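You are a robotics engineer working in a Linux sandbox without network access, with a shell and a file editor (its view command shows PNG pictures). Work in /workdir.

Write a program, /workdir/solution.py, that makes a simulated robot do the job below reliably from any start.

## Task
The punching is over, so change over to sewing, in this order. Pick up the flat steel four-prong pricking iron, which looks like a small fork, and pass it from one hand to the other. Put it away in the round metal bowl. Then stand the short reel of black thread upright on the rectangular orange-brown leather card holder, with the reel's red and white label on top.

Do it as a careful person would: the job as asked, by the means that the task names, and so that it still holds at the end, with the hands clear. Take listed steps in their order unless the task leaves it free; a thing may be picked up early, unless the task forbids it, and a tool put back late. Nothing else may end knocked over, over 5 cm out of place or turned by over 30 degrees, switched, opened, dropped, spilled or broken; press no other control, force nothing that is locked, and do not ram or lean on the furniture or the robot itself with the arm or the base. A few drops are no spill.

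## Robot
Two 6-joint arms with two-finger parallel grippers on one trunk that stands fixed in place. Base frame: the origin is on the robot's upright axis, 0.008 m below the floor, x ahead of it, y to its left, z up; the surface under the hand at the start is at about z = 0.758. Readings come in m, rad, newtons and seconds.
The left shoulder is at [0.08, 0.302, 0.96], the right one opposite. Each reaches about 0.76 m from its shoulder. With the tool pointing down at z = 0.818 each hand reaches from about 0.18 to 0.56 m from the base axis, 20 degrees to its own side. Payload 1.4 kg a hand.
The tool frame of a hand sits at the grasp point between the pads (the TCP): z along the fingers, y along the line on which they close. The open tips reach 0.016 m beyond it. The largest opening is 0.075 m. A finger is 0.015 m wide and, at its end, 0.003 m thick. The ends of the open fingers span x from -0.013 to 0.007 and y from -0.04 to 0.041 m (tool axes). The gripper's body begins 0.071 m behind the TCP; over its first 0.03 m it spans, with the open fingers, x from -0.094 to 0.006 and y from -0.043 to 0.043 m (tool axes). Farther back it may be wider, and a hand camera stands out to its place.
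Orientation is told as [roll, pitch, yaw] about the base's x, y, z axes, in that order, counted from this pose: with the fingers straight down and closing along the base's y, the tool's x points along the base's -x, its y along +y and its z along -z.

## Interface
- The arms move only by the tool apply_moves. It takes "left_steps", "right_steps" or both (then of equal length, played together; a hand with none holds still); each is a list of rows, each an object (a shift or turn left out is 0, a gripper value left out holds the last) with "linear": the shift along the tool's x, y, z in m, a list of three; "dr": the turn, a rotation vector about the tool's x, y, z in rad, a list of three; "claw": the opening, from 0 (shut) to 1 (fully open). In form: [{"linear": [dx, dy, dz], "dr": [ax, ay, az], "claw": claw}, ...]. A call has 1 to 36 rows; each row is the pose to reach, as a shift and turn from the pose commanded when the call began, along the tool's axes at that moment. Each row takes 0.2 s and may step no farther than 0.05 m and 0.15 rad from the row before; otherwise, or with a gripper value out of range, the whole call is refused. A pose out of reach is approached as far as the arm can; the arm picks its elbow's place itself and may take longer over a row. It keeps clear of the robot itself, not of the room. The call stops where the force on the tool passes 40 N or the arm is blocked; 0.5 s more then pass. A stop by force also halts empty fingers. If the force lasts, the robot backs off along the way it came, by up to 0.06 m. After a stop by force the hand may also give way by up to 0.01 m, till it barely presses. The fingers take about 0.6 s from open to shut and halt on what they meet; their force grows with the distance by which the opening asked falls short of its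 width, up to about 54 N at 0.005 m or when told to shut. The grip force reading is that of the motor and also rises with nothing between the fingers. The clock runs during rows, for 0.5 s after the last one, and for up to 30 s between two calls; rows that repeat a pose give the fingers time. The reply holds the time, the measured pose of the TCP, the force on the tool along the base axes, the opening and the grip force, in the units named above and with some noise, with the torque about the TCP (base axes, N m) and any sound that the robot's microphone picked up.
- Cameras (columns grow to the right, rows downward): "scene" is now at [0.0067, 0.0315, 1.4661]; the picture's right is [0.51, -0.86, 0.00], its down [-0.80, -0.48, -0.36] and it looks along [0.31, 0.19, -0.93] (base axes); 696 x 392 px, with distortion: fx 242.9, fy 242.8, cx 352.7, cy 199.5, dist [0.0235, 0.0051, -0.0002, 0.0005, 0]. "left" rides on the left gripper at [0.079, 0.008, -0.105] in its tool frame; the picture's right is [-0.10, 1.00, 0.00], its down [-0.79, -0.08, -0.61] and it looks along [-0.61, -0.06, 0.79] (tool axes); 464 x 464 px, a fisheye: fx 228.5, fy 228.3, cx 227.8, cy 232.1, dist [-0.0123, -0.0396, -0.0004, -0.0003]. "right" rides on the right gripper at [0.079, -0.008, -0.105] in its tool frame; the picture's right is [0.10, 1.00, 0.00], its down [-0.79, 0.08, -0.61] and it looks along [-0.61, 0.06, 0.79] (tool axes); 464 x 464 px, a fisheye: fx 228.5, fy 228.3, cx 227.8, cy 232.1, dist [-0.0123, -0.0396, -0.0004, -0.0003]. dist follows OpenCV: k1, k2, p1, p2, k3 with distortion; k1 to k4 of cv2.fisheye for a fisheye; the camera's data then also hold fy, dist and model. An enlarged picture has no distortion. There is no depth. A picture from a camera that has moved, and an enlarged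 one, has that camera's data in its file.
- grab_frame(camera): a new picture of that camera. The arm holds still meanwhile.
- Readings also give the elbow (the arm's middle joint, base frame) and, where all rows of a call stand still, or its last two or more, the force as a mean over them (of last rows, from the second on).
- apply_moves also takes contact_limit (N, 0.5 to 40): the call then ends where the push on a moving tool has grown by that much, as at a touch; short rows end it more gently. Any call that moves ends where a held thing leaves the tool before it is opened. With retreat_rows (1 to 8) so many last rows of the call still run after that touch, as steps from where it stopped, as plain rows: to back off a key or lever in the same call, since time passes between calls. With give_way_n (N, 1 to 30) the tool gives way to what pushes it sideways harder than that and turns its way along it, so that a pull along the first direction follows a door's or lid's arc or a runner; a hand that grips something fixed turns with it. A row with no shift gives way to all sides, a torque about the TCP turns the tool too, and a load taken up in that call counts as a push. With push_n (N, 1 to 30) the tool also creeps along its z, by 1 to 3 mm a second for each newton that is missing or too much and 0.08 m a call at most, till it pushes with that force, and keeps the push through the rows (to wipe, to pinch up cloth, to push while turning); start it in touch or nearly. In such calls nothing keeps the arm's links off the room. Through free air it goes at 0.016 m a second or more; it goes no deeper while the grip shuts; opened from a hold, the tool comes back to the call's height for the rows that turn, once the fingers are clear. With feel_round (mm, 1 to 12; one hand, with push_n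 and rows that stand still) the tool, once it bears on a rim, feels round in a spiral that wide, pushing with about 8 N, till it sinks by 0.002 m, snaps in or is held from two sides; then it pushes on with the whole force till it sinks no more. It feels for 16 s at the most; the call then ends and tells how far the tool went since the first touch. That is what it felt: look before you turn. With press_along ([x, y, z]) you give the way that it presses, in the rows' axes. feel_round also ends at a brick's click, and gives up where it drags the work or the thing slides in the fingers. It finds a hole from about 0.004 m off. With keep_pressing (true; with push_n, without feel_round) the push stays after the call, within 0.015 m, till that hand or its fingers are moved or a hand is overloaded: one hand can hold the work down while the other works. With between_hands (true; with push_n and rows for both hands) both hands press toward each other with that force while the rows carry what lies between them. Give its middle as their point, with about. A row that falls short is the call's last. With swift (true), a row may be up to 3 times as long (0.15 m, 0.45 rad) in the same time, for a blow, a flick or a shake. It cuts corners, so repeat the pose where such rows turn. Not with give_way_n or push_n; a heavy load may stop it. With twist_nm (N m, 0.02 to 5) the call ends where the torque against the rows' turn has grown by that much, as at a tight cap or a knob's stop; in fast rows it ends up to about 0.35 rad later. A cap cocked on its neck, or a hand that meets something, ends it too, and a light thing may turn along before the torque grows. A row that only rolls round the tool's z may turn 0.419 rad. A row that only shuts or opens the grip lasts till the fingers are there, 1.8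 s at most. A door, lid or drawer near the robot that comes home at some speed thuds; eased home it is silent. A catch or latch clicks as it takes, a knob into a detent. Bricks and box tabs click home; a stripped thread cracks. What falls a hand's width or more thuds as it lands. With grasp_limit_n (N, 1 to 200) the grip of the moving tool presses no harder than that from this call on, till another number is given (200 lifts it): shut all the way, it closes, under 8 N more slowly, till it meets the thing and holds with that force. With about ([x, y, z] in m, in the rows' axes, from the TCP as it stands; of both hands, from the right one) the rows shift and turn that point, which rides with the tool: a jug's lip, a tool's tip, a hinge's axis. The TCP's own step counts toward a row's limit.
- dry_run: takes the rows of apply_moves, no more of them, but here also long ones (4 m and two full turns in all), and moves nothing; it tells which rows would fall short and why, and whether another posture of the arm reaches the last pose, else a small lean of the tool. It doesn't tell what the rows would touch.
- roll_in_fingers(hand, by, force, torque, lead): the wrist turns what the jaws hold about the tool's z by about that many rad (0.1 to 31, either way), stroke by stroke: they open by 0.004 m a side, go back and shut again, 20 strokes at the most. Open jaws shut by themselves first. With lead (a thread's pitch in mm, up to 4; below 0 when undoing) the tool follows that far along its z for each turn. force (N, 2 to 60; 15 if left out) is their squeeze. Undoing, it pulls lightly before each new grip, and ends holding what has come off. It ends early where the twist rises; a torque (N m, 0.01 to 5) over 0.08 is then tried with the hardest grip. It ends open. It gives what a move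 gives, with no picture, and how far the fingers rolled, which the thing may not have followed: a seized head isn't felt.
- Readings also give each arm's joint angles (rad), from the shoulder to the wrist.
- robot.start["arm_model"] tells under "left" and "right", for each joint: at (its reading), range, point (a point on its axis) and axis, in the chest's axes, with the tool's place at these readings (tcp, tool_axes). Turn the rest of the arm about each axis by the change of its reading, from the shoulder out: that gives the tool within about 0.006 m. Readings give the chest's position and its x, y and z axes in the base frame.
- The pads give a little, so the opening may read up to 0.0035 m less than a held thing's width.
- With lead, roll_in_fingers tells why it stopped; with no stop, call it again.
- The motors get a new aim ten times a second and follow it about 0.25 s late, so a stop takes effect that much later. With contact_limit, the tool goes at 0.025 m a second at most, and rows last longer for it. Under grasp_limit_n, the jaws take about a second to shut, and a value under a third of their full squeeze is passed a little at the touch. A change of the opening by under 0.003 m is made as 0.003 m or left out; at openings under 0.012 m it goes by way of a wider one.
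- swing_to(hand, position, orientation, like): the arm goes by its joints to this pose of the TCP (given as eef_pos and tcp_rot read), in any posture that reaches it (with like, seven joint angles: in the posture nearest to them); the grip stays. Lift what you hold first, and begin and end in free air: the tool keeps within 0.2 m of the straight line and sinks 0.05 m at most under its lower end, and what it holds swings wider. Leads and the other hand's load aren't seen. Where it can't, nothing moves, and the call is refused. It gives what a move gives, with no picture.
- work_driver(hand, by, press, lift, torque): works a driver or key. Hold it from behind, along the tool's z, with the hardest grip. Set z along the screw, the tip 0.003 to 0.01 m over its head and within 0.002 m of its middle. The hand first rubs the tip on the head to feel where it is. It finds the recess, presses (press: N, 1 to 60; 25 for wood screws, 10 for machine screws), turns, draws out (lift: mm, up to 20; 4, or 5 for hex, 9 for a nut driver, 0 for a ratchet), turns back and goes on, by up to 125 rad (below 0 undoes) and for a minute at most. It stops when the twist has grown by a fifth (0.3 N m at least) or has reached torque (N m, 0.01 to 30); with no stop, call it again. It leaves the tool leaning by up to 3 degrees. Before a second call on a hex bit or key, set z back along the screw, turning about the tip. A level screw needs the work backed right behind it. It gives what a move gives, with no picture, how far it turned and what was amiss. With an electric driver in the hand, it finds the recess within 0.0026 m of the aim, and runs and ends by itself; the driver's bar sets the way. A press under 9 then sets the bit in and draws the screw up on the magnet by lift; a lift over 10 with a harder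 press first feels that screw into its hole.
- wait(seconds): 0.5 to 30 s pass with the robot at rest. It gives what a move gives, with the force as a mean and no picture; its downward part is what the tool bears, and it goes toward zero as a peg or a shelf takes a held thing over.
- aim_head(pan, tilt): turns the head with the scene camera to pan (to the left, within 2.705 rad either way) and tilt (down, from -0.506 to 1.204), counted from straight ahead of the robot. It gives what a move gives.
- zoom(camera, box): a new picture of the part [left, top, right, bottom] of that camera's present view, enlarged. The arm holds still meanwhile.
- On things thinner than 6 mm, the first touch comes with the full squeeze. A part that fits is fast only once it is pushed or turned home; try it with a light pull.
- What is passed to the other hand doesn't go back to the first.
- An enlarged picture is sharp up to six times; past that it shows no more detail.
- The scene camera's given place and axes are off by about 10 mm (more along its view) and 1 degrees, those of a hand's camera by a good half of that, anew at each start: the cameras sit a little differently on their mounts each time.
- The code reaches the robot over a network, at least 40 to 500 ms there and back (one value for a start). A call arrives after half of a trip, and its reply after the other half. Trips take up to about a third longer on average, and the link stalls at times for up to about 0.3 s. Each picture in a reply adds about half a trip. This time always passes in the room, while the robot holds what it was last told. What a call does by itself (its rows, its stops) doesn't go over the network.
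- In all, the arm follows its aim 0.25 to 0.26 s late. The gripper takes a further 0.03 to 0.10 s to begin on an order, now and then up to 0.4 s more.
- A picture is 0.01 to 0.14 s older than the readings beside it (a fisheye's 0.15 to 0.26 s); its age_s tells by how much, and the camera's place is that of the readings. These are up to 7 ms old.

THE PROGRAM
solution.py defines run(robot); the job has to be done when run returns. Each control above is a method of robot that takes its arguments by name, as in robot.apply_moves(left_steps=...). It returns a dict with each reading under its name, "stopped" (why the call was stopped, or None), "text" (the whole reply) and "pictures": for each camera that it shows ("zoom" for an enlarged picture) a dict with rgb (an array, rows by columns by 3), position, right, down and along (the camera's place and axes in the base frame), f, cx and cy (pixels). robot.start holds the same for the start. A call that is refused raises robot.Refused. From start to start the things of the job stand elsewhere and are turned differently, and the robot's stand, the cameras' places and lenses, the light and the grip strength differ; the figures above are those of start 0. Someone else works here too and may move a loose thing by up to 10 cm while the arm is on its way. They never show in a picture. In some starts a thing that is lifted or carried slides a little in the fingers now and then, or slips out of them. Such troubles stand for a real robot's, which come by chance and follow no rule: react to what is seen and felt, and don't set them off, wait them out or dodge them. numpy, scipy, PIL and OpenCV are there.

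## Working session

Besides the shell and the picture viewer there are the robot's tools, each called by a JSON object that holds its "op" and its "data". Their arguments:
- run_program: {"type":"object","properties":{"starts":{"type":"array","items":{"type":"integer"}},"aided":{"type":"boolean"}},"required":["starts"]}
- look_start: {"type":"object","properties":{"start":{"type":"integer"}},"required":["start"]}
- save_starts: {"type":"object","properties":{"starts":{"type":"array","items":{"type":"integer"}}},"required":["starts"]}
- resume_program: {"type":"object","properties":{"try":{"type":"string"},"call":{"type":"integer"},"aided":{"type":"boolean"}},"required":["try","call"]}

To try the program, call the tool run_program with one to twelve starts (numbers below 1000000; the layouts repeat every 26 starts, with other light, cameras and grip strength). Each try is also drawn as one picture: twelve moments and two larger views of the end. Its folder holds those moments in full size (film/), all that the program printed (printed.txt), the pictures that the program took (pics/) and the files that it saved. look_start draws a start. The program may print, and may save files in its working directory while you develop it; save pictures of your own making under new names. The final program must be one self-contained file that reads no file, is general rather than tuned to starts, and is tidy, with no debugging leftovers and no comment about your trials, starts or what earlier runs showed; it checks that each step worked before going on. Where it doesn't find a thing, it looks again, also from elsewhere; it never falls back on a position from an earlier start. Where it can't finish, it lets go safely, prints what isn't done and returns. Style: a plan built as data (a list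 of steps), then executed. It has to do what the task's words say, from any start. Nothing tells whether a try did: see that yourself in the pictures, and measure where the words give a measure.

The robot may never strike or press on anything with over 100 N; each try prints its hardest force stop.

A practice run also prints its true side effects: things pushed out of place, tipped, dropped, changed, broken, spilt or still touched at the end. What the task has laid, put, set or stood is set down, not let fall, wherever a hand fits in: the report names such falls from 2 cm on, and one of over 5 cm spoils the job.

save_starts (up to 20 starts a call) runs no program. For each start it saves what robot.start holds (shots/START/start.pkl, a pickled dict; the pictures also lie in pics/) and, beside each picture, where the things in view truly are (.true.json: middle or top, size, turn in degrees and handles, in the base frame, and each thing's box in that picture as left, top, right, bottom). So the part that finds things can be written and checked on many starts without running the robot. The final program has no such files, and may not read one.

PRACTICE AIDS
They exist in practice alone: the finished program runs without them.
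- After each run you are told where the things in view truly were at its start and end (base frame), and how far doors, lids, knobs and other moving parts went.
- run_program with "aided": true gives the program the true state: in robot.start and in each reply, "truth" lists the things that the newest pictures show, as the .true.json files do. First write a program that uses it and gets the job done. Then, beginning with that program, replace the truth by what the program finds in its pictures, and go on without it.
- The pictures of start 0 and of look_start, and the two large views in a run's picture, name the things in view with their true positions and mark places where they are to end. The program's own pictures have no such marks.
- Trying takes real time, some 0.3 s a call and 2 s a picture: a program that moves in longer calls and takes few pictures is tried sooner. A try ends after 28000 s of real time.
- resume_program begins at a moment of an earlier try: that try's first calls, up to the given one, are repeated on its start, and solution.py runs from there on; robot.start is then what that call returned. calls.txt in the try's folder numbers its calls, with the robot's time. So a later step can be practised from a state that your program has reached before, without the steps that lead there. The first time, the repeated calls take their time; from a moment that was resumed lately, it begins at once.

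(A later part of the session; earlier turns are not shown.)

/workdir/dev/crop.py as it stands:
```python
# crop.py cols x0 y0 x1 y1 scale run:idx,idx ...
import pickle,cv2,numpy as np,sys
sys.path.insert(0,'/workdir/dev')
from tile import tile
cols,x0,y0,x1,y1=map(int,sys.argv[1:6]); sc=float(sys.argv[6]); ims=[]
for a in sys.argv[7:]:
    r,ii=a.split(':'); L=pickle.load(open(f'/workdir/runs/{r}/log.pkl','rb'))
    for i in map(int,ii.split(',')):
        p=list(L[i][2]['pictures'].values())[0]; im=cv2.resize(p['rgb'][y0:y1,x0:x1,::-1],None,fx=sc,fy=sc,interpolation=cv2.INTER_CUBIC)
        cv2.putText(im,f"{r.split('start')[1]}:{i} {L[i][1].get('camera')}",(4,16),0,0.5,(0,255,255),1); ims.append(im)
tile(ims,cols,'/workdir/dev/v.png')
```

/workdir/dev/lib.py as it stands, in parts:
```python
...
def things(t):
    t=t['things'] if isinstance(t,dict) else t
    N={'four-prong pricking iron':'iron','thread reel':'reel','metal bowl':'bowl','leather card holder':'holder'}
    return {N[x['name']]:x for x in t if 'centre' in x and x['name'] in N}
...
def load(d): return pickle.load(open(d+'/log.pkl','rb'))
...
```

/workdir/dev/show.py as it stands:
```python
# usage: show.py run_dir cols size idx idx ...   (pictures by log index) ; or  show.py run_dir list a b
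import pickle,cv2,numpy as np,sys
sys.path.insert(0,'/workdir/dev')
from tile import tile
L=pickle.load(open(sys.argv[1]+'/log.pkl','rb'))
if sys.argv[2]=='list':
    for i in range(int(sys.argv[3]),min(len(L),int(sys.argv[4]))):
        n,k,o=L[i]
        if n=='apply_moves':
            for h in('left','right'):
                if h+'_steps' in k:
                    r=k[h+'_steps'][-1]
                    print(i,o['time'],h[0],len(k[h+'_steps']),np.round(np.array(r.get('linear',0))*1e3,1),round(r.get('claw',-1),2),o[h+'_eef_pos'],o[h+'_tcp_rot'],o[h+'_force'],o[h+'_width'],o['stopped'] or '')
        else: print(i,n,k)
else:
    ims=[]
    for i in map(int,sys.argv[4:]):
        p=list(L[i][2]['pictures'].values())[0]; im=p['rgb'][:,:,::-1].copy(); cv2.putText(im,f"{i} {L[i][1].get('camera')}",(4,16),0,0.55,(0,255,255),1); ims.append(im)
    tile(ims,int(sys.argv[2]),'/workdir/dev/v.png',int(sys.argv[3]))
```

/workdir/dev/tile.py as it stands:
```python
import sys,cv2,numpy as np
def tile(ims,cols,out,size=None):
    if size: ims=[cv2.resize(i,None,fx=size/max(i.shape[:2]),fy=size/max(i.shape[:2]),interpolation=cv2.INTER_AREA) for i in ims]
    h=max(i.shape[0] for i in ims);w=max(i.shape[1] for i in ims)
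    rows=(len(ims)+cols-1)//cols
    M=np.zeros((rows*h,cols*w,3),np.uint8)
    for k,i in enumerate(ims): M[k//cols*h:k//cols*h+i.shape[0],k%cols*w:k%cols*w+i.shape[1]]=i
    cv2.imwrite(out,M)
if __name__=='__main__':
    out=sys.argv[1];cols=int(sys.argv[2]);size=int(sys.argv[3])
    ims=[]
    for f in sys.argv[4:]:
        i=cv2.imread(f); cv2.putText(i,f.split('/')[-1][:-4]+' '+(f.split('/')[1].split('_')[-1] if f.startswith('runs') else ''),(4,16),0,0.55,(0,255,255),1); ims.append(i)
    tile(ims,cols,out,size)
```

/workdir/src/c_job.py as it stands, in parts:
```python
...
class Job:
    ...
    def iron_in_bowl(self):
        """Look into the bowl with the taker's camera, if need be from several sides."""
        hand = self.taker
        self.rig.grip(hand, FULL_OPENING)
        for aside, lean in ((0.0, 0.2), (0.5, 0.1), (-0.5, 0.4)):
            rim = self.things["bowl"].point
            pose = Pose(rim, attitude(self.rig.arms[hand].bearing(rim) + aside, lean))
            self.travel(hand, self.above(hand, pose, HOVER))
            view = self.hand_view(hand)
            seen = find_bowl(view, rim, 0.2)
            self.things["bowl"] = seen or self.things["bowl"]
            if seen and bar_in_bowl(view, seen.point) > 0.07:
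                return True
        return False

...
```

View /workdir/dev/v.png

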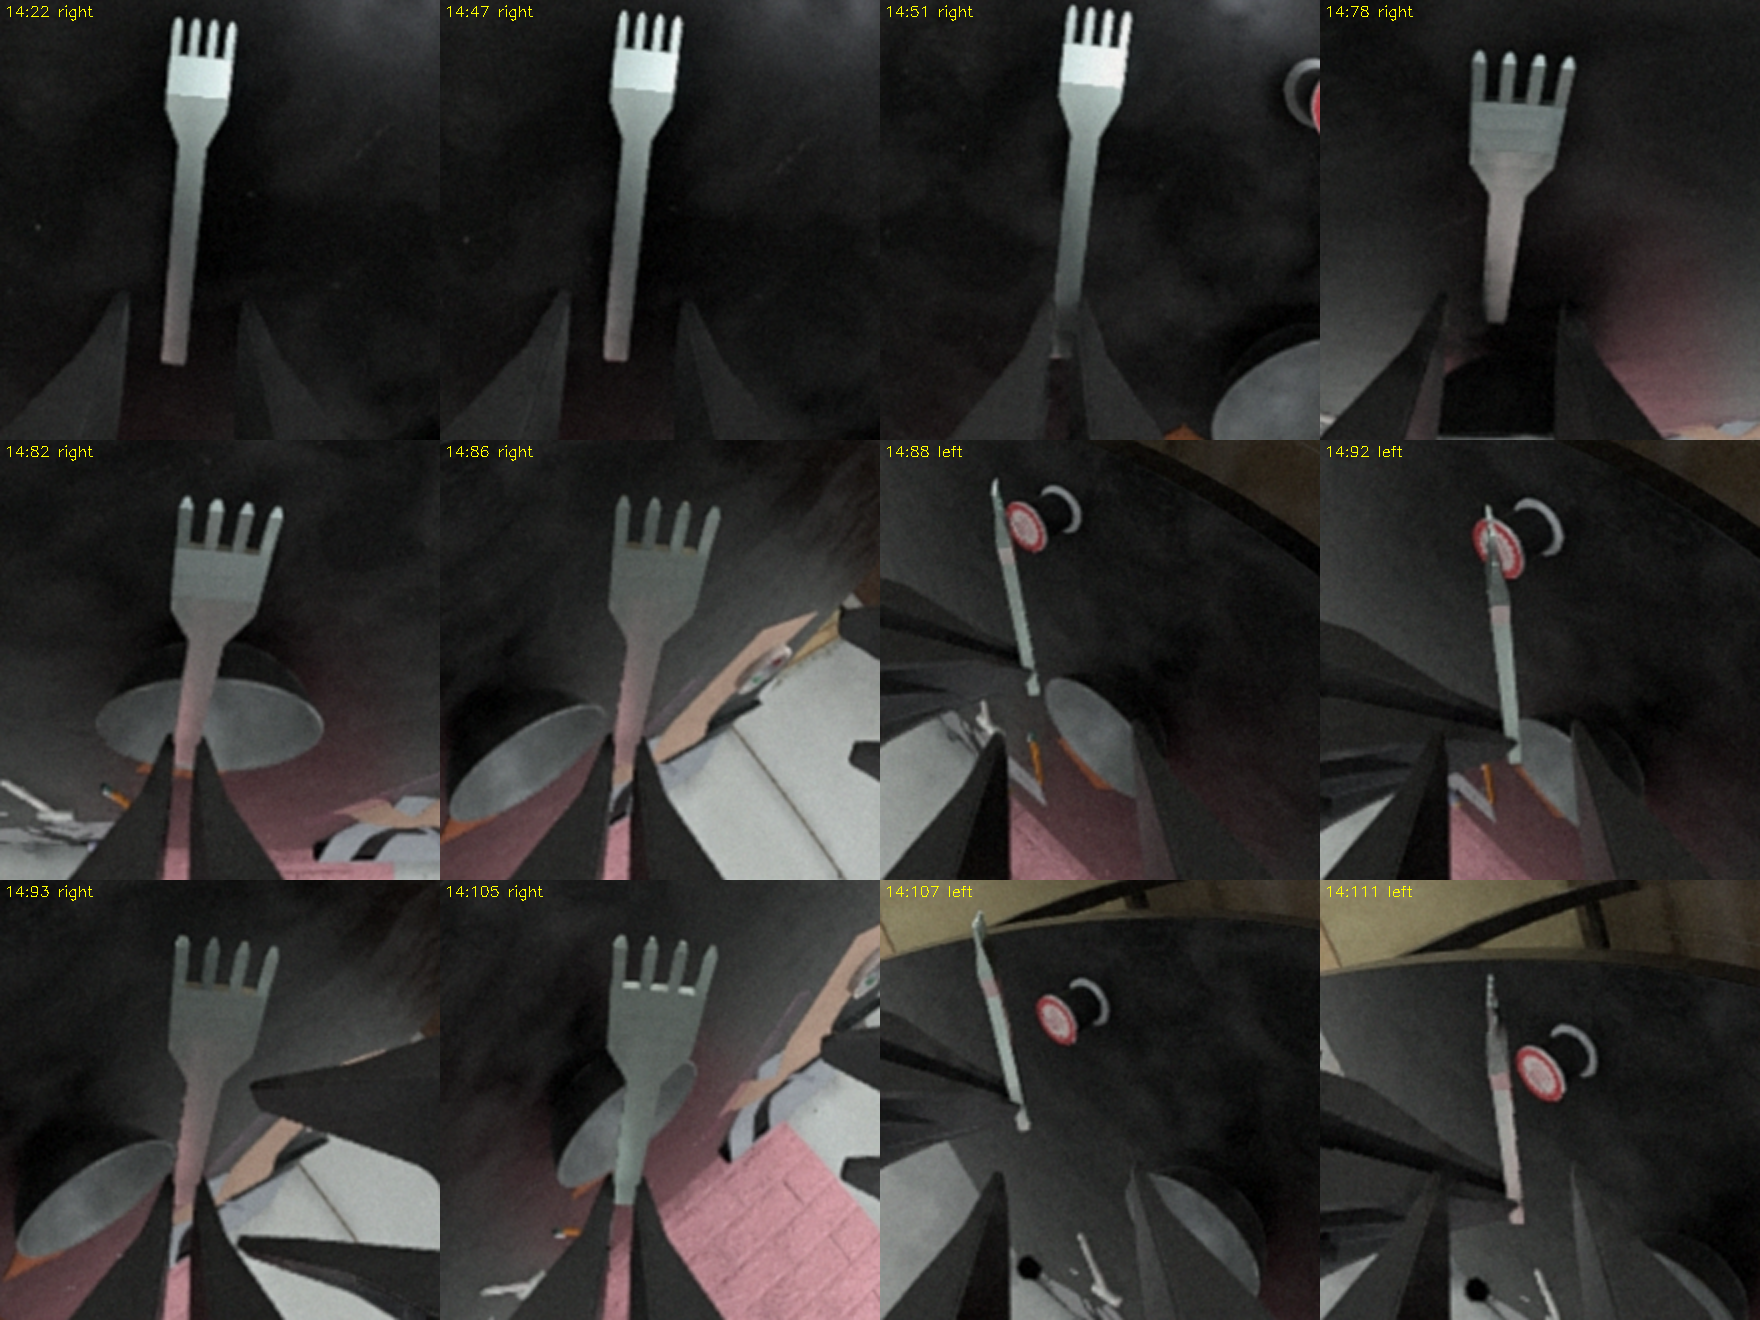

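```bash
cd /workdir && sed -i 's/bar_in_bowl(view, seen.point) > 0.07/bar_in_bowl(view, seen.point) > 0.16/' src/c_job.py && cat src/*.py dev/spy.py > solution.py && cat dev/feas.py && python3 dev/feas.py; grep -h "  held\|offset\|fingers" runs/011_start1[2,3,5,6,7]/trace.txt | cut -c1-150
```

```text
exec(open('/workdir/dev/lib.py').read())
for s in range(26):
    d,th=shot(s)
    if len(th)<4: print(s,'incomplete',list(th)); 
    j=Job(_FakeRobot(d))
    for n,x in th.items(): j.things[n]=Sighting(top(x),-heading(np.radians(x['yaw'])),1)
    if len(th)<4:
        if s+26<40:
            for n,x in shot(s+26)[1].items(): j.things[n]=Sighting(top(x),-heading(np.radians(x['yaw'])),1)
        if len(j.things)<4: continue
    j.table=th['iron']['foot_top_z'][0] if 'iron' in th else th['bowl']['foot_top_z'][0]
    t=time.time()
    g={h:j.iron_grasp(h) for h in HANDS}
    hand=min(HANDS,key=lambda h:g[h].cost+20*np.linalg.norm(j.things['bowl'].point-j.rig.arms[OTHER[h]].base))
    p=g[hand].pose; iron=j.things['iron']
    j.load=Load(hand,'iron',(iron.point-p.p)@p.R,iron.axis@p.R,.005)
    give,take,inw=j.meeting(); tk=OTHER[hand]
    sl=(j.rig.arms[hand].slack(give),j.rig.arms[tk].slack(take),j.rig.arms[tk].slack(Pose(take.p-.08*inw,take.R)))
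    ax0=j.load.axis[0]
    j.load=Load(tk,'iron',(carried(give,j.load.point)-take.p)@take.R,give.R@j.load.axis@take.R,.004)
    b=j.bowl_pose(); j.load=None
    c,h,lean=min((j.reel_pose(h,j.things['reel'].point,l).cost+2*abs(l-.4)+j.holder_pose(h,l).cost,h,l) for h in HANDS for l in np.arange(.1,.85,.06))
    hp=j.holder_pose(h,lean)
    eul=lambda R:np.degrees(Rotation.from_matrix(R@POINTING_DOWN).as_euler('xyz')).round()
    print(s,hand[0],'%.1f/%.1f'%(g['left'].cost,g['right'].cost),eul(p.R),'prongs' if ax0>0 else 'butt','meet',(take.p*1e3).round(),np.round(sl,2).tolist(),'bowl %.1f'%b.cost,eul(b.pose.R),'reel %.1f'%c,h[0],eul(hp.pose.R),'slack %.2f room %.0f'%(j.rig.arms[h].slack(hp.pose),1e3*j.clearance(hp.pose,.066,'reel')),'%.1fs'%(time.time()-t))
0 r 0.3/0.3 [ 0.  0. 91.] butt meet [326.   1. 849.] [0.93, 0.53, 0.5] bowl 0.2 [  0. -10.  12.] reel 0.0 l [  0. -23. -25.] slack 1.14 room 73 0.5s
1 r 1.5/0.3 [  0.   0. -26.] butt meet [326. -99. 837.] [0.86, 0.81, 0.68] bowl 0.2 [  0. -10. -23.] reel 0.2 r [  0. -26.  24.] slack 0.28 room 65 0.4s
2 r 2.4/0.3 [ 0.  0. 72.] butt meet [ 326. -149.  846.] [0.84, 0.88, 0.84] bowl 0.2 [ -0. -10. -10.] reel 0.0 l [  0. -23. -42.] slack 1.07 room 73 0.5s
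3 r 292.5/0.3 [ 0.  0. 26.] butt meet [326.   1. 838.] [0.93, 0.53, 0.48] bowl 0.2 [  0. -10. -21.] reel 0.5 r [ -0. -37.  24.] slack 0.41 room 42 0.4s
4 r 3.8/0.0 [ 0.  0. 77.] prongs meet [326.   1. 834.] [0.93, 0.52, 0.47] bowl 0.2 [  0. -10. -18.] reel 0.0 r [ -0. -23.  36.] slack 0.41 room 72 0.5s
5 r 211.0/0.3 [ 0.  0. 35.] butt meet [366.  51. 834.] [0.95, 0.58, 0.59] bowl 0.2 [  0. -10. -23.] reel 0.0 l [ -0. -23. -49.] slack 1.05 room 72 0.5s
6 r 336.1/0.7 [  0. -11. -21.] prongs meet [ 326. -149.  843.] [0.87, 0.88, 0.83] bowl 0.2 [ -0. -10. -25.] reel 0.0 r [  0. -23.  26.] slack 1.20 room 72 0.5s
7 r 216.6/0.3 [  0.   0. -32.] butt meet [ 326. -199.  836.] [0.78, 0.84, 0.89] bowl 0.2 [  0. -10. -26.] reel 0.2 r [  0. -23.  21.] slack 1.17 room 73 0.5s
8 r 0.6/0.0 [  0.   0. -29.] prongs meet [326. -99. 845.] [0.86, 0.82, 0.69] bowl 0.2 [  0. -10. -18.] reel 0.0 r [  0. -23.  22.] slack 0.54 room 72 0.5s
9 r 217.4/0.3 [0. 0. 5.] butt meet [ 326. -149.  849.] [0.84, 0.88, 0.84] bowl 0.2 [  0. -10. -18.] reel 0.1 r [  0. -26.  29.] slack 0.38 room 64 0.5s
10 r 202.3/0.3 [ 0.  0. 12.] butt meet [326.   1. 837.] [0.93, 0.52, 0.47] bowl 0.2 [  0. -10. -29.] reel 0.4 r [  0. -33.  24.] slack 0.43 room 49 0.4s
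11 r 237.7/0.0 [  0.   0. 105.] prongs meet [ 326. -199.  842.] [0.76, 0.84, 0.89] bowl 0.2 [  0. -10. -24.] reel 0.0 r [  0. -23.  26.] slack 1.10 room 73 0.5s
12 r 0.3/0.3 [ 0.  0. 46.] butt meet [326.   1. 832.] [0.93, 0.52, 0.47] bowl 0.2 [ -0. -10. -22.] reel 0.6 r [  0. -37.  29.] slack 0.29 room 41 0.4s
13 r 1.0/0.0 [ 0.  0. 73.] prongs meet [326.   1. 838.] [0.93, 0.53, 0.48] bowl 0.2 [  0. -10. -26.] reel 0.0 r [ -0. -23.  13.] slack 1.23 room 73 0.5s
14 r 2.6/0.0 [ 0.  0. 21.] prongs meet [326.   1. 831.] [0.93, 0.52, 0.46] bowl 0.2 [  0. -10. -30.] reel 3.0 l [ -0. -47. -50.] slack 0.22 room 18 0.4s
15 r 3.6/0.0 [0. 0. 5.] prongs meet [326.   1. 844.] [0.93, 0.53, 0.49] bowl 0.2 [  0. -10. -30.] reel 0.0 r [ -0. -23.   8.] slack 0.66 room 73 0.4s
16 r 248.3/0.0 [  0.   0. -54.] prongs meet [ 326. -149.  835.] [0.84, 0.88, 0.82] bowl 0.2 [  0. -10. -10.] reel 0.1 r [  0. -23.  31.] slack 0.27 room 73 0.5s
17 r 204.6/0.0 [  0.   0. -47.] prongs meet [326.   1. 834.] [0.93, 0.52, 0.47] bowl 0.2 [  0. -10. -22.] reel 2.0 r [  0. -40.  29.] slack 0.95 room 34 0.4s
18 r 0.3/0.0 [ 0.  0. 95.] prongs meet [326. -99. 841.] [0.86, 0.82, 0.68] bowl 0.2 [ -0. -10.  -7.] reel 0.0 r [  0. -23.  25.] slack 0.65 room 73 0.5s
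19 r 392.6/0.5 [ 0. -3. 40.] butt meet [326. -49. 839.] [0.91, 0.66, 0.56] bowl 0.2 [  0. -10. -15.] reel 0.4 r [ -0. -33.  23.] slack 0.31 room 50 0.4s
20 r 260.3/0.0 [  0.   0. -72.] prongs meet [326.   1. 849.] [0.93, 0.53, 0.5] bowl 0.2 [  0. -10. -13.] reel 0.1 r [  0. -26.  25.] slack 0.36 room 64 0.5s
21 r 275.9/0.0 [   0.    0. -107.] prongs meet [326. -99. 850.] [0.86, 0.82, 0.7] bowl 0.2 [  0. -10. -15.] reel 0.2 r [  0. -23.  34.] slack 1.07 room 72 0.5s
22 r 249.2/0.3 [ 0.  0. 20.] butt meet [366.   1. 836.] [0.91, 0.67, 0.63] bowl 0.2 [  0. -10. -27.] reel 0.6 r [  0. -40.  19.] slack 0.36 room 33 0.4s
23 r 1.7/0.0 [  0.   0. 133.] prongs meet [326. -99. 847.] [0.86, 0.82, 0.69] bowl 0.2 [ -0. -10. -34.] reel 0.1 r [  0. -26.  16.] slack 0.42 room 65 0.4s
24 r 1.7/0.0 [  0.   0. -98.] prongs meet [ 326. -149.  834.] [0.84, 0.88, 0.82] bowl 0.2 [  0. -10. -30.] reel 0.0 l [ -0. -23. -43.] slack 0.77 room 31 0.6s
25 r 221.3/0.3 [ 0.  0. 23.] butt meet [ 326. -199.  839.] [0.77, 0.84, 0.89] bowl 0.2 [ -0. -10. -25.] reel 0.0 r [  0. -23.  29.] slack 1.09 room 73 0.5s
[26]   held ([2.3, 3.1, 1.2], 0.95)
[30]   held ([-0.5, 0.1, -0.1], 0.94)
[32]   held ([-0.5, -7.8, 9.8], 0.98)
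[36]   held ([-1.0, -2.5, 1.1], 0.97)
[37]   fingers [-5.0, 8.0]
[40]   fingers [-1.0, -0.0]
[40] offset [7.7, -14.9, -7.9] seat [-2.7, 0.1, 2.7] giver [372.0, -8.6, 844.2]
[33]   held ([0.5, 1.9, 0.3], 0.92)
[37]   held ([0.0, -0.0, 0.0], 0.92)
[39]   held ([2.0, -6.6, 10.5], 0.95)
[43]   held ([1.6, 2.1, 0.3], 0.95)
[44]   fingers [-6.0, -0.0]
[47]   fingers [-1.0, -0.0]
[47] offset [2.2, -11.2, -1.8] seat [-0.8, -0.5, 2.3] giver [373.1, -7.5, 849.0]
[26]   held ([2.4, 0.4, 0.6], 0.91)
[30]   held ([0.5, -0.1, 0.1], 0.93)
[32]   held ([5.4, 2.6, 2.7], 0.97)
[36]   held ([-4.0, -4.8, -1.0], 0.91)
[37]   fingers [4.0, -9.0]
[40]   fingers [-4.0, -2.0]
[43]   fingers [-0.0, -0.0]
[43] offset [-0.9, -2.6, 12.2] seat [-1.9, 1.4, 2.0] giver [374.5, -10.9, 855.4]
[26]   held ([0.2, -1.1, 0.2], 0.93)
[30]   held ([-1.0, 0.1, -0.2], 0.82)
[32]   held ([-1.2, -9.9, 13.8], 0.93)
[37]   held ([-3.7, -3.5, -2.1], 0.93)
[38]   fingers [-1.0, 1.0]
[41]   fingers [-1.0, -2.0]
[41] offset [7.7, -17.5, 1.2] seat [-2.0, 0.6, 4.7] giver [373.7, -112.1, 849.2]
[33]   held ([1.2, -1.0, 0.2], 0.93)
[37]   held ([1.5, 0.2, 0.6], 0.88)
[39]   held ([2.3, 7.7, -7.9], 0.96)
[43]   held ([1.7, 0.6, 2.3], 0.94)
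[44]   fingers [-3.0, -12.0]
[47]   fingers [1.0, -2.0]
[47] offset [-2.8, 9.6, 13.2] seat [-2.9, -0.6, 4.9] giver [374.4, -60.4, 849.1]
```

{"op": "run_program", "data": {"starts": [25,26,28,40,41,42,43,44,45,46,47,48], "aided": true}}

```text
start 25: the program ran to its end; ended at 155 s after 98 calls; force stops 0; side effects: none; picture: runs/012_start25/film.png
truly, at the start (base frame, m): four-prong pricking iron middle [0.297, -0.262, 0.75], turned -157.0 degrees; metal bowl top [0.406, 0.137, 0.749], turned -50.0 degrees; thread reel middle [0.333, -0.092, 0.763], turned -96.0 degrees; leather card holder middle [0.494, -0.058, 0.749], turned 67.0 degrees; metal bowl middle [0.406, 0.137, 0.768], turned -50.0 degrees
truly, at the end (base frame, m): four-prong pricking iron middle [0.401, 0.14, 0.777], turned 152.0 degrees; metal bowl top [0.415, 0.131, 0.749], turned -51.0 degrees; thread reel middle [0.496, -0.056, 0.766], turned -104.0 degrees; leather card holder middle [0.494, -0.058, 0.749], turned 67.0 degrees; metal bowl middle [0.415, 0.131, 0.768], turned -51.0 degrees; double-sided tape roll middle [0.621, 0.46, 0.756], turned -86.0 degrees

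start 26: the program ran to its end; ended at 143 s after 95 calls; force stops 0; side effects: none; picture: runs/012_start26/film.png
truly, at the start (base frame, m): four-prong pricking iron middle [0.346, -0.059, 0.761], turned -89.0 degrees; metal bowl top [0.361, 0.365, 0.76], turned -109.0 degrees; thread reel middle [0.374, 0.146, 0.774], turned -28.0 degrees; leather card holder middle [0.486, 0.102, 0.76], turned -155.0 degrees; metal bowl middle [0.361, 0.365, 0.779], turned -109.0 degrees
truly, at the end (base frame, m): four-prong pricking iron middle [0.339, 0.362, 0.789], turned -169.0 degrees; metal bowl top [0.357, 0.363, 0.76], turned -111.0 degrees; thread reel middle [0.482, 0.101, 0.776], turned -27.0 degrees; leather card holder middle [0.486, 0.102, 0.76], turned -155.0 degrees; metal bowl middle [0.357, 0.363, 0.779], turned -111.0 degrees; double-sided tape roll middle [0.596, 0.547, 0.767], turned -84.0 degrees; lining cloth middle [0.668, 0.441, 0.764], its own corners [[0.489, 0.607, 0.759], [0.475, 0.449, 0.759], [0.755, 0.267, 0.759], [0.83, 0.478, 0.765]], 100% lying open

start 28: the program ran to its end; ended at 191 s after 99 calls; force stops 0; side effects: none; picture: runs/012_start28/film.png
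truly, at the start (base frame, m): four-prong pricking iron middle [0.382, -0.155, 0.744], turned -108.0 degrees; metal bowl top [0.416, 0.24, 0.743], turned 148.0 degrees; thread reel middle [0.344, 0.072, 0.757], turned 34.0 degrees; leather card holder middle [0.431, -0.03, 0.743], turned 153.0 degrees; metal bowl middle [0.416, 0.24, 0.763], turned 148.0 degrees
truly, at the end (base frame, m): four-prong pricking iron middle [0.395, 0.243, 0.772], turned 172.0 degrees; metal bowl top [0.412, 0.24, 0.743], turned 149.0 degrees; thread reel middle [0.432, -0.031, 0.76], turned 32.0 degrees; leather card holder middle [0.431, -0.03, 0.743], turned 153.0 degrees; metal bowl middle [0.412, 0.24, 0.763], turned 149.0 degrees

start 40: the program ran to its end; ended at 178 s after 122 calls; force stops 0; side effects: none; picture: runs/012_start40/film.png
truly, at the start (base frame, m): four-prong pricking iron middle [0.452, -0.146, 0.744], turned 21.0 degrees; metal bowl top [0.509, 0.039, 0.743], turned 121.0 degrees; thread reel middle [0.372, -0.06, 0.757], turned 42.0 degrees; leather card holder middle [0.652, 0.03, 0.743], turned 159.0 degrees; metal bowl middle [0.509, 0.039, 0.762], turned 121.0 degrees
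truly, at the end (base frame, m): four-prong pricking iron middle [0.491, 0.045, 0.769], turned -39.0 degrees; metal bowl top [0.509, 0.039, 0.743], turned 121.0 degrees; thread reel middle [0.658, 0.026, 0.759], turned 42.0 degrees; leather card holder middle [0.652, 0.03, 0.743], turned 159.0 degrees

start 41: the program ran to its end; ended at 193 s after 106 calls; force stops 0; side effects: none; picture: runs/012_start41/film.png
truly, at the start (base frame, m): four-prong pricking iron middle [0.414, -0.176, 0.751], turned 5.0 degrees; metal bowl top [0.511, 0.037, 0.75], turned -131.0 degrees; thread reel middle [0.566, -0.109, 0.764], turned 42.0 degrees; leather card holder middle [0.588, -0.23, 0.75], turned 8.0 degrees; metal bowl middle [0.511, 0.037, 0.77], turned -131.0 degrees
truly, at the end (base frame, m): four-prong pricking iron middle [0.528, 0.027, 0.78], turned -30.0 degrees; metal bowl top [0.511, 0.037, 0.75], turned -131.0 degrees; thread reel middle [0.596, -0.233, 0.767], turned 28.0 degrees; leather card holder middle [0.588, -0.23, 0.75], turned 8.0 degrees

start 42: the program ran to its end; ended at 192 s after 111 calls; force stops 0; side effects: none; picture: runs/012_start42/film.png
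truly, at the start (base frame, m): four-prong pricking iron middle [0.398, -0.237, 0.751], turned -54.0 degrees; metal bowl top [0.443, 0.23, 0.75], turned -26.0 degrees; thread reel middle [0.383, -0.042, 0.763], turned 138.0 degrees; leather card holder middle [0.548, -0.012, 0.75], turned 39.0 degrees; metal bowl middle [0.443, 0.23, 0.769], turned -26.0 degrees
truly, at the end (base frame, m): four-prong pricking iron middle [0.426, 0.234, 0.775], turned -5.0 degrees; metal bowl top [0.443, 0.23, 0.75], turned -26.0 degrees; thread reel middle [0.548, -0.01, 0.766], turned 130.0 degrees; leather card holder middle [0.548, -0.012, 0.75], turned 39.0 degrees; metal bowl middle [0.443, 0.23, 0.769], turned -26.0 degrees; double-sided tape roll middle [0.653, 0.476, 0.757], turned -88.0 degrees

start 43: the program ran to its end; ended at 200 s after 118 calls; force stops 0; side effects: none; picture: runs/012_start43/film.png
truly, at the start (base frame, m): four-prong pricking iron middle [0.408, -0.188, 0.751], turned -47.0 degrees; metal bowl top [0.419, 0.157, 0.75], turned -176.0 degrees; thread reel middle [0.522, 0.106, 0.764], turned -173.0 degrees; leather card holder middle [0.569, -0.021, 0.75], turned 167.0 degrees; metal bowl middle [0.419, 0.157, 0.769], turned -176.0 degrees
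truly, at the end (base frame, m): four-prong pricking iron middle [0.405, 0.163, 0.778], turned -21.0 degrees; metal bowl top [0.419, 0.157, 0.75], turned -176.0 degrees; thread reel middle [0.573, -0.021, 0.766], turned -156.0 degrees; leather card holder middle [0.569, -0.021, 0.75], turned 167.0 degrees; metal bowl middle [0.419, 0.157, 0.769], turned -176.0 degrees
Trying to pick up the reel: the right hand has no way to the reel.

start 44: the program ran to its end; ended at 181 s after 103 calls; force stops 0; side effects: none; picture: runs/012_start44/film.png
truly, at the start (base frame, m): four-prong pricking iron middle [0.301, -0.049, 0.751], turned 95.0 degrees; metal bowl top [0.46, 0.252, 0.75], turned -3.0 degrees; thread reel middle [0.467, 0.063, 0.763], turned 63.0 degrees; leather card holder middle [0.545, -0.077, 0.75], turned -75.0 degrees; metal bowl middle [0.46, 0.252, 0.769], turned -3.0 degrees
truly, at the end (base frame, m): four-prong pricking iron middle [0.449, 0.254, 0.782], turned -10.0 degrees; metal bowl top [0.46, 0.252, 0.75], turned -3.0 degrees; thread reel middle [0.545, -0.076, 0.766], turned 47.0 degrees; leather card holder middle [0.545, -0.077, 0.75], turned -75.0 degrees; metal bowl middle [0.46, 0.252, 0.769], turned -3.0 degrees

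start 45: the program ran to its end; ended at 158 s after 98 calls; force stops 0; side effects: none; picture: runs/012_start45/film.png
truly, at the start (base frame, m): four-prong pricking iron middle [0.535, -0.286, 0.754], turned -140.0 degrees; metal bowl top [0.506, 0.181, 0.753], turned -27.0 degrees; thread reel middle [0.354, 0.046, 0.767], turned 107.0 degrees; leather card holder middle [0.62, -0.067, 0.753], turned -112.0 degrees; metal bowl middle [0.506, 0.181, 0.773], turned -27.0 degrees
truly, at the end (base frame, m): four-prong pricking iron middle [0.487, 0.184, 0.782], turned 168.0 degrees; metal bowl top [0.503, 0.18, 0.753], turned -28.0 degrees; thread reel middle [0.624, -0.065, 0.77], turned 80.0 degrees; leather card holder middle [0.62, -0.067, 0.753], turned -112.0 degrees; metal bowl middle [0.503, 0.18, 0.773], turned -28.0 degrees

start 46: the program ran to its end; ended at 173 s after 111 calls; force stops 0; side effects: none; picture: runs/012_start46/film.png
truly, at the start (base frame, m): four-prong pricking iron middle [0.532, -0.171, 0.754], turned -72.0 degrees; metal bowl top [0.376, 0.228, 0.753], turned -139.0 degrees; thread reel middle [0.358, -0.126, 0.766], turned 21.0 degrees; leather card holder middle [0.578, -0.056, 0.753], turned 31.0 degrees; metal bowl middle [0.376, 0.228, 0.772], turned -139.0 degrees
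truly, at the end (base frame, m): four-prong pricking iron middle [0.361, 0.231, 0.781], turned -9.0 degrees; metal bowl top [0.377, 0.228, 0.753], turned -139.0 degrees; thread reel middle [0.573, -0.061, 0.769], turned 16.0 degrees; leather card holder middle [0.578, -0.056, 0.753], turned 31.0 degrees; metal bowl middle [0.377, 0.228, 0.772], turned -139.0 degrees; double-sided tape roll middle [0.642, 0.466, 0.76], turned -86.0 degrees

start 47: the program ran to its end; ended at 172 s after 104 calls; force stops 0; side effects: none; picture: runs/012_start47/film.png
truly, at the start (base frame, m): four-prong pricking iron middle [0.463, -0.267, 0.751], turned -107.0 degrees; metal bowl top [0.387, 0.213, 0.75], turned -117.0 degrees; thread reel middle [0.39, 0.1, 0.763], turned 72.0 degrees; leather card holder middle [0.468, -0.02, 0.75], turned -157.0 degrees; metal bowl middle [0.387, 0.213, 0.769], turned -117.0 degrees
truly, at the end (base frame, m): four-prong pricking iron middle [0.372, 0.219, 0.779], turned -16.0 degrees; metal bowl top [0.387, 0.213, 0.75], turned -117.0 degrees; thread reel middle [0.467, -0.02, 0.766], turned 22.0 degrees; leather card holder middle [0.468, -0.02, 0.75], turned -157.0 degrees; metal bowl middle [0.387, 0.213, 0.769], turned -117.0 degrees

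start 48: the program ran to its end; ended at 175 s after 109 calls; force stops 0; side effects: none; picture: runs/012_start48/film.png
truly, at the start (base frame, m): four-prong pricking iron middle [0.429, -0.237, 0.743], turned -160.0 degrees; metal bowl top [0.446, 0.106, 0.742], turned 97.0 degrees; thread reel middle [0.419, -0.127, 0.756], turned -48.0 degrees; leather card holder middle [0.654, -0.093, 0.742], turned -41.0 degrees; metal bowl middle [0.446, 0.106, 0.761], turned 97.0 degrees
truly, at the end (base frame, m): four-prong pricking iron middle [0.448, 0.11, 0.767], turned 160.0 degrees; metal bowl top [0.462, 0.099, 0.742], turned 102.0 degrees; thread reel middle [0.66, -0.093, 0.758], turned -54.0 degrees; leather card holder middle [0.653, -0.094, 0.742], turned -41.0 degrees; metal bowl middle [0.462, 0.099, 0.761], turned 102.0 degrees
```

```bash
cd /workdir && for s in 25 48; do sed -n '/== pass_iron/,/== pick_reel/p' runs/012_start$s/trace.txt | cut -c1-230; done; echo; grep -h "\] load" runs/01[012]*/trace.txt | grep reel | sed 's/.*local, //' | cut -c1-90 | awk '{printf "%s %s tilt %s | ", $1,$3,$10}'
```

```text
[23] == pass_iron 33.6
[28]   held ([-0.5, 0.1, -0.1], 0.93)
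[28] load w [0.0399, 0.005] (believe, [401.5, -200.9, 845.2], 1, 1, local, [10.1, 0.0, 13.8]) (true, iron, [0.399, -0.202, 0.845], -178.0, 39, [0.838, 0.853], 28)
[30]   held ([-0.3, -5.5, 8.5], 0.97)
[35]   held ([-1.0, -0.3, -1.8], 0.98)
[36]   fingers [-3.0, -8.0]
[39]   fingers [2.0, 11.0]
[43]   fingers [2.0, -0.0]
[43] offset [0.3, -8.9, -3.4] seat [-4.9, -0.7, 3.8] giver [411.5, -209.5, 856.1]
[44] grip left 0.0 -> 0.0038 53.9
[47]   end w [0.0036, 0.026] (believe, [400.3, -201.4, 850.9], 1, 0, local, [-34.7, -0.0, 16.3]) (true, iron, [0.399, -0.202, 0.845], -178.0, 39, [0.838, 0.853], 43)
[47] == stow_iron 73.8
[49] glance left bowl (at, [403.1, 139.4, 788.8], local, [-20.7, 14.5, 80.3], score, 0.79) (err, [-2.9, 2.4, -0.2])
[52] glance left bowl (at, [403.9, 140.1, 786.1], local, [-39.7, 1.3, 47.8], score, 0.75) (err, [-2.1, 3.1, -2.9])
[55] glance left bowl (at, [404.3, 139.1, 785.6], local, [-44.1, -1.4, 26.6], score, 0.63) (err, [-1.7, 2.1, -3.4])
[58] == check_iron 93.0
[61]   bar 0.73
[61] == pick_reel 96.6
[27] == pass_iron 40.3
[31]   held ([-0.5, -0.3, -0.5], 0.96)
[31] load w [0.04, 0.0053] (believe, [365.3, -2.8, 831.6], 0, 1, local, [9.7, 0.0, 13.8]) (true, iron, [0.363, -0.002, 0.834], 179.0, 38, [0.828, 0.84], 31)
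[33]   held ([0.9, 7.3, -8.3], 0.9)
[37]   held ([0.6, 1.2, -0.4], 0.97)
[38]   fingers [1.0, -2.0]
[41]   fingers [1.0, -1.0]
[41] offset [-3.7, 12.1, 2.8] seat [-3.3, 1.2, 3.0] giver [374.9, -11.5, 842.5]
[42] grip left 0.0 -> 0.0037 54.0
[45]   end w [0.0035, 0.026] (believe, [370.6, 4.5, 822.0], 1, 0, local, [-32.7, -0.0, 15.3]) (true, iron, [0.363, -0.002, 0.834], 179.0, 39, [0.827, 0.84], 41)
[45] == stow_iron 73.0
[48] glance left bowl (at, [438.8, 114.2, 776.7], local, [-3.3, 29.2, 94.9], score, 0.77) (err, [-7.2, 8.2, -5.3])
[50] glance left bowl (at, [441.0, 116.0, 775.3], local, [-35.5, 4.9, 68.5], score, 0.8) (err, [-5.0, 10.0, -6.7])
[53] glance left bowl (at, [441.8, 114.6, 774.2], local, [-37.9, -2.2, 45.4], score, 0.81) (err, [-4.2, 8.6, -7.8])
[56] glance left bowl (at, [444.9, 111.7, 773.7], local, [-44.3, -1.6, 28.6], score, 0.85) (err, [-3.1, 6.7, -8.3])
[60] == check_iron 98.3
[63]   bar 0.45
[63] == pick_reel 101.9

[-4.8, -0.1]) tilt 0, | [-4.1, 1.6]) tilt 1, | [-6.8, 2.9]) tilt 1, | [-4.7, -2.0]) tilt 0, | [-0.6, -3.1]) tilt 2, | [-4.9, 0.4]) tilt 0, | [-6.9, 4.7]) tilt 1, | [-6.1, 3.1]) tilt 1, | [-1.0, 3.4]) tilt 0, | [-4.9, 1.1]) tilt 0, | [-4.2, -0.6]) tilt 0, | [-3.8, -0.7]) tilt 0, | [-3.7, -0.2]) tilt 0, | [-6.7, -3.7]) tilt 0, | [-2.3, -0.8]) tilt 0, | [-2.3, 0.7]) tilt 0, | [-2.0, 0.3]) tilt 0, | [-4.6, 1.2]) tilt 0, | [-2.1, -0.4]) tilt 1, | [-4.6, 3.2]) tilt 2, | [-1.5, -0.6]) tilt 0, | [-7.2, 1.1]) tilt 0, | [-1.9, -1.3]) tilt 1, | [-6.3, 1.6]) tilt 1, | [-2.8, -1.3]) tilt 1, | [-2.8, 0.4]) tilt 0, | [-3.2, -3.1]) tilt 0, | [-3.5, -1.5]) tilt 2, | [-3.7, -3.5]) tilt 0, | [-5.2, -3.0]) tilt 1, | [-3.8, 1.9]) tilt 0, | [-2.5, -0.4]) tilt 1, | [-5.8, 1.1]) tilt 0, | [-2.4, -0.5]) tilt 2, | 
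```

```bash
cd /workdir && python3 dev/show.py runs/012_start48 list 46 64; python3 dev/crop.py 4 40 40 420 420 1.1 012_start48:50,53,56,63 012_start25:49,52,55,61; cat > dev/bowlmove.py <<'E'
exec(open('/workdir/dev/lib.py').read())
for r in sorted(sum([glob.glob(f'/workdir/runs/{p}*') for p in sys.argv[1:]],[])):
    L=load(r); B=[];I=None
    for n,k,o in L:
        if o.get('pictures') and o.get('truth'):
            t=things(o['truth'])
            if 'bowl' in t: B.append(t['bowl'])
            if 'iron' in t: I=t['iron']
    c=np.array([b['centre'] for b in B])
    print(r.split('/')[-1],'bowl moved',((c[-1]-c[0])*1e3).round(),'max tilt',max(b['tilt'] for b in B),'iron off',((np.array(I['centre'])-c[-1])*1e3).round(),'tilt',I['tilt'],'top-rim',round((I['foot_top_z'][1]-B[-1]['foot_top_z'][1])*1e3),'foot',round((I['foot_top_z'][0]-B[-1]['foot_top_z'][0])*1e3))
E
python3 dev/bowlmove.py 010 011 012
```

```text
46 74.7 l 5 [ -3.7 -10.7  -8.2] -1 [0.3335, 0.0049, 0.8307] [-0.913, -0.272, 0.354] [-0.5, -0.1, -3.2] 0.0035 
47 79.8 l 22 [-108.1   37.4  -54.3] -1 [0.4085, 0.0992, 0.8701] [-0.014, -0.167, -0.513] [-4.0, 2.7, -0.5] 0.0035 
48 grab_frame {'camera': 'left'}
49 82.7 l 8 [28.7 25.7 21.4] -1 [0.399, 0.1315, 0.8383] [0.007, -0.136, -0.473] [3.3, -2.2, -0.2] 0.0035 
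50 grab_frame {'camera': 'left'}
51 85.0 l 6 [ 2.   4.2 19.3] -1 [0.4038, 0.1363, 0.8271] [0.007, -0.166, -0.456] [-0.5, 0.4, 0.4] 0.0035 
52 86.7 l 5 [ 3.8 -2.2 14.2] -1 [0.4026, 0.1359, 0.8131] [0.003, -0.157, -0.451] [0.9, -1.3, 1.5] 0.0035 
53 grab_frame {'camera': 'left'}
54 88.8 l 5 [ 1.5 -2.1 14.7] -1 [0.4007, 0.1358, 0.7964] [0.0, -0.14, -0.445] [-6.1, 2.0, 2.1] 0.0035 
55 90.1 l 3 [-2.  -1.2  3.3] -1 [0.4022, 0.1339, 0.7954] [0.0, -0.148, -0.447] [-2.8, 1.7, 1.1] 0.0035 
56 grab_frame {'camera': 'left'}
57 92.7 l 7 [-2.1 -1.2 15. ] -1 [0.4039, 0.1318, 0.7855] [0.0, -0.145, -0.45] [-4.7, 2.2, 3.7] 0.0035 
58 94.1 l 3 0.0 0.27 [0.4099, 0.1289, 0.7854] [0.0, -0.173, -0.452] [-2.3, 1.9, 1.8] 0.0195 
59 96.6 l 9 [ -9.9  -0.  -56.4] -1 [0.4051, 0.1315, 0.8268] [0.002, -0.136, -0.457] [0.1, 0.1, -0.9] 0.0195 
60 98.3 l 5 [ -7.6  -0.2 -15. ] -1 [0.4098, 0.1284, 0.8429] [-0.001, -0.171, -0.457] [3.3, -0.7, -1.6] 0.0195 
61 100.0 l 3 0.0 1.0 [0.4099, 0.1285, 0.8447] [-0.003, -0.171, -0.45] [0.9, 0.1, -0.9] 0.0745 
62 101.9 l 6 [-39.8   0.1  -2.2] -1 [0.4467, 0.1101, 0.8614] [-0.003, -0.223, -0.456] [-4.5, 1.9, -0.4] 0.0745 
63 grab_frame {'camera': 'left'}
010_start10 bowl moved [-4.  1.  0.] max tilt 0 iron off [-16.   4.   6.] tilt 155 top-rim 9 foot 2
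010_start11 bowl moved [0. 0. 0.] max tilt 1 iron off [-15.   8.  10.] tilt 70 top-rim 19 foot 1
010_start12 bowl moved [0. 0. 0.] max tilt 0 iron off [-16.   6.   9.] tilt 94 top-rim 15 foot 3
010_start14 bowl moved [1. 0. 0.] max tilt 0 iron off [-16.   7.   6.] tilt 156 top-rim 9 foot 3
010_start17 bowl moved [0. 0. 0.] max tilt 0 iron off [-17.   7.  10.] tilt 91 top-rim 20 foot 1
010_start3 bowl moved [-2.  0.  0.] max tilt 0 iron off [-19.   4.   6.] tilt 154 top-rim 11 foot 3
010_start4 bowl moved [0. 0. 0.] max tilt 1 iron off [-15.   5.  10.] tilt 86 top-rim 18 foot 0
010_start5 bowl moved [0. 0. 0.] max tilt 0 iron off [-18.   5.  10.] tilt 87 top-rim 16 foot 3
010_start6 bowl moved [0. 0. 0.] max tilt 0 iron off [-14.   7.  10.] tilt 90 top-rim 18 foot 0
010_start7 bowl moved [0. 0. 0.] max tilt 0 iron off [-16.   8.   9.] tilt 86 top-rim 15 foot 3
010_start8 bowl moved [0. 0. 0.] max tilt 0 iron off [-17.   2.   7.] tilt 156 top-rim 9 foot 3
010_start9 bowl moved [-1.  1.  0.] max tilt 0 iron off [-18.   9.   7.] tilt 26 top-rim 11 foot 2
011_start12 bowl moved [0. 0. 0.] max tilt 0 iron off [-18.   3.   7.] tilt 155 top-rim 10 foot 2
011_start13 bowl moved [1. 0. 0.] max tilt 0 iron off [-15.   7.   9.] tilt 95 top-rim 19 foot 1
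011_start14 bowl moved [0. 0. 0.] max tilt 0 iron off [-187.  -34.   69.] tilt 140 top-rim 55 foot 83
011_start15 bowl moved [0. 0. 0.] max tilt 0 iron off [-14.   8.   9.] tilt 90 top-rim 18 foot 1
011_start16 bowl moved [0. 0. 0.] max tilt 0 iron off [-17.   5.   6.] tilt 24 top-rim 9 foot 3
011_start17 bowl moved [0. 0. 0.] max tilt 0 iron off [-15.   5.   9.] tilt 89 top-rim 19 foot 1
011_start18 bowl moved [0. 0. 0.] max tilt 0 iron off [-16.   3.   9.] tilt 90 top-rim 19 foot 1
011_start19 bowl moved [ 2. -1.  0.] max tilt 0 iron off [-21.   5.  10.] tilt 92 top-rim 17 foot 4
011_start20 bowl moved [ 1. -1.  0.] max tilt 0 iron off [-17.   8.   7.] tilt 24 top-rim 9 foot 3
011_start21 bowl moved [0. 0. 0.] max tilt 0 iron off [-15.   4.  10.] tilt 91 top-rim 18 foot 0
011_start22 bowl moved [-3.  4.  0.] max tilt 0 iron off [-15.   8.   9.] tilt 87 top-rim 15 foot 3
011_start24 bowl moved [ 0. -1.  0.] max tilt 0 iron off [-14.   8.   9.] tilt 90 top-rim 19 foot 1
012_start25 bowl moved [ 9. -6.  0.] max tilt 0 iron off [-14.   9.   9.] tilt 93 top-rim 15 foot 3
012_start26 bowl moved [-4. -2.  0.] max tilt 0 iron off [-18.  -1.  10.] tilt 92 top-rim 16 foot 3
012_start28 bowl moved [-4.  0.  0.] max tilt 0 iron off [-17.   3.   9.] tilt 94 top-rim 15 foot 3
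012_start40 bowl moved [0. 0. 0.] max tilt 0 iron off [-18.   6.   7.] tilt 155 top-rim 10 foot 3
012_start41 bowl moved [0. 0. 0.] max tilt 0 iron off [ 17. -10.  10.] tilt 86 top-rim 17 foot 4
012_start42 bowl moved [0. 0. 0.] max tilt 0 iron off [-17.   4.   6.] tilt 24 top-rim 9 foot 4
012_start43 bowl moved [0. 0. 0.] max tilt 0 iron off [-14.   6.   9.] tilt 87 top-rim 18 foot 0
012_start44 bowl moved [0. 0. 0.] max tilt 0 iron off [-11.   2.  13.] tilt 92 top-rim 16 foot 10
012_start45 bowl moved [-3. -1.  0.] max tilt 0 iron off [-16.   4.   9.] tilt 91 top-rim 15 foot 4
012_start46 bowl moved [1. 0. 0.] max tilt 0 iron off [-16.   3.   9.] tilt 91 top-rim 19 foot 1
012_start47 bowl moved [0. 0. 0.] max tilt 0 iron off [-15.   6.  10.] tilt 90 top-rim 18 foot 1
012_start48 bowl moved [16. -7.  0.] max tilt 0 iron off [-14.  11.   6.] tilt 25 top-rim 10 foot 2
```

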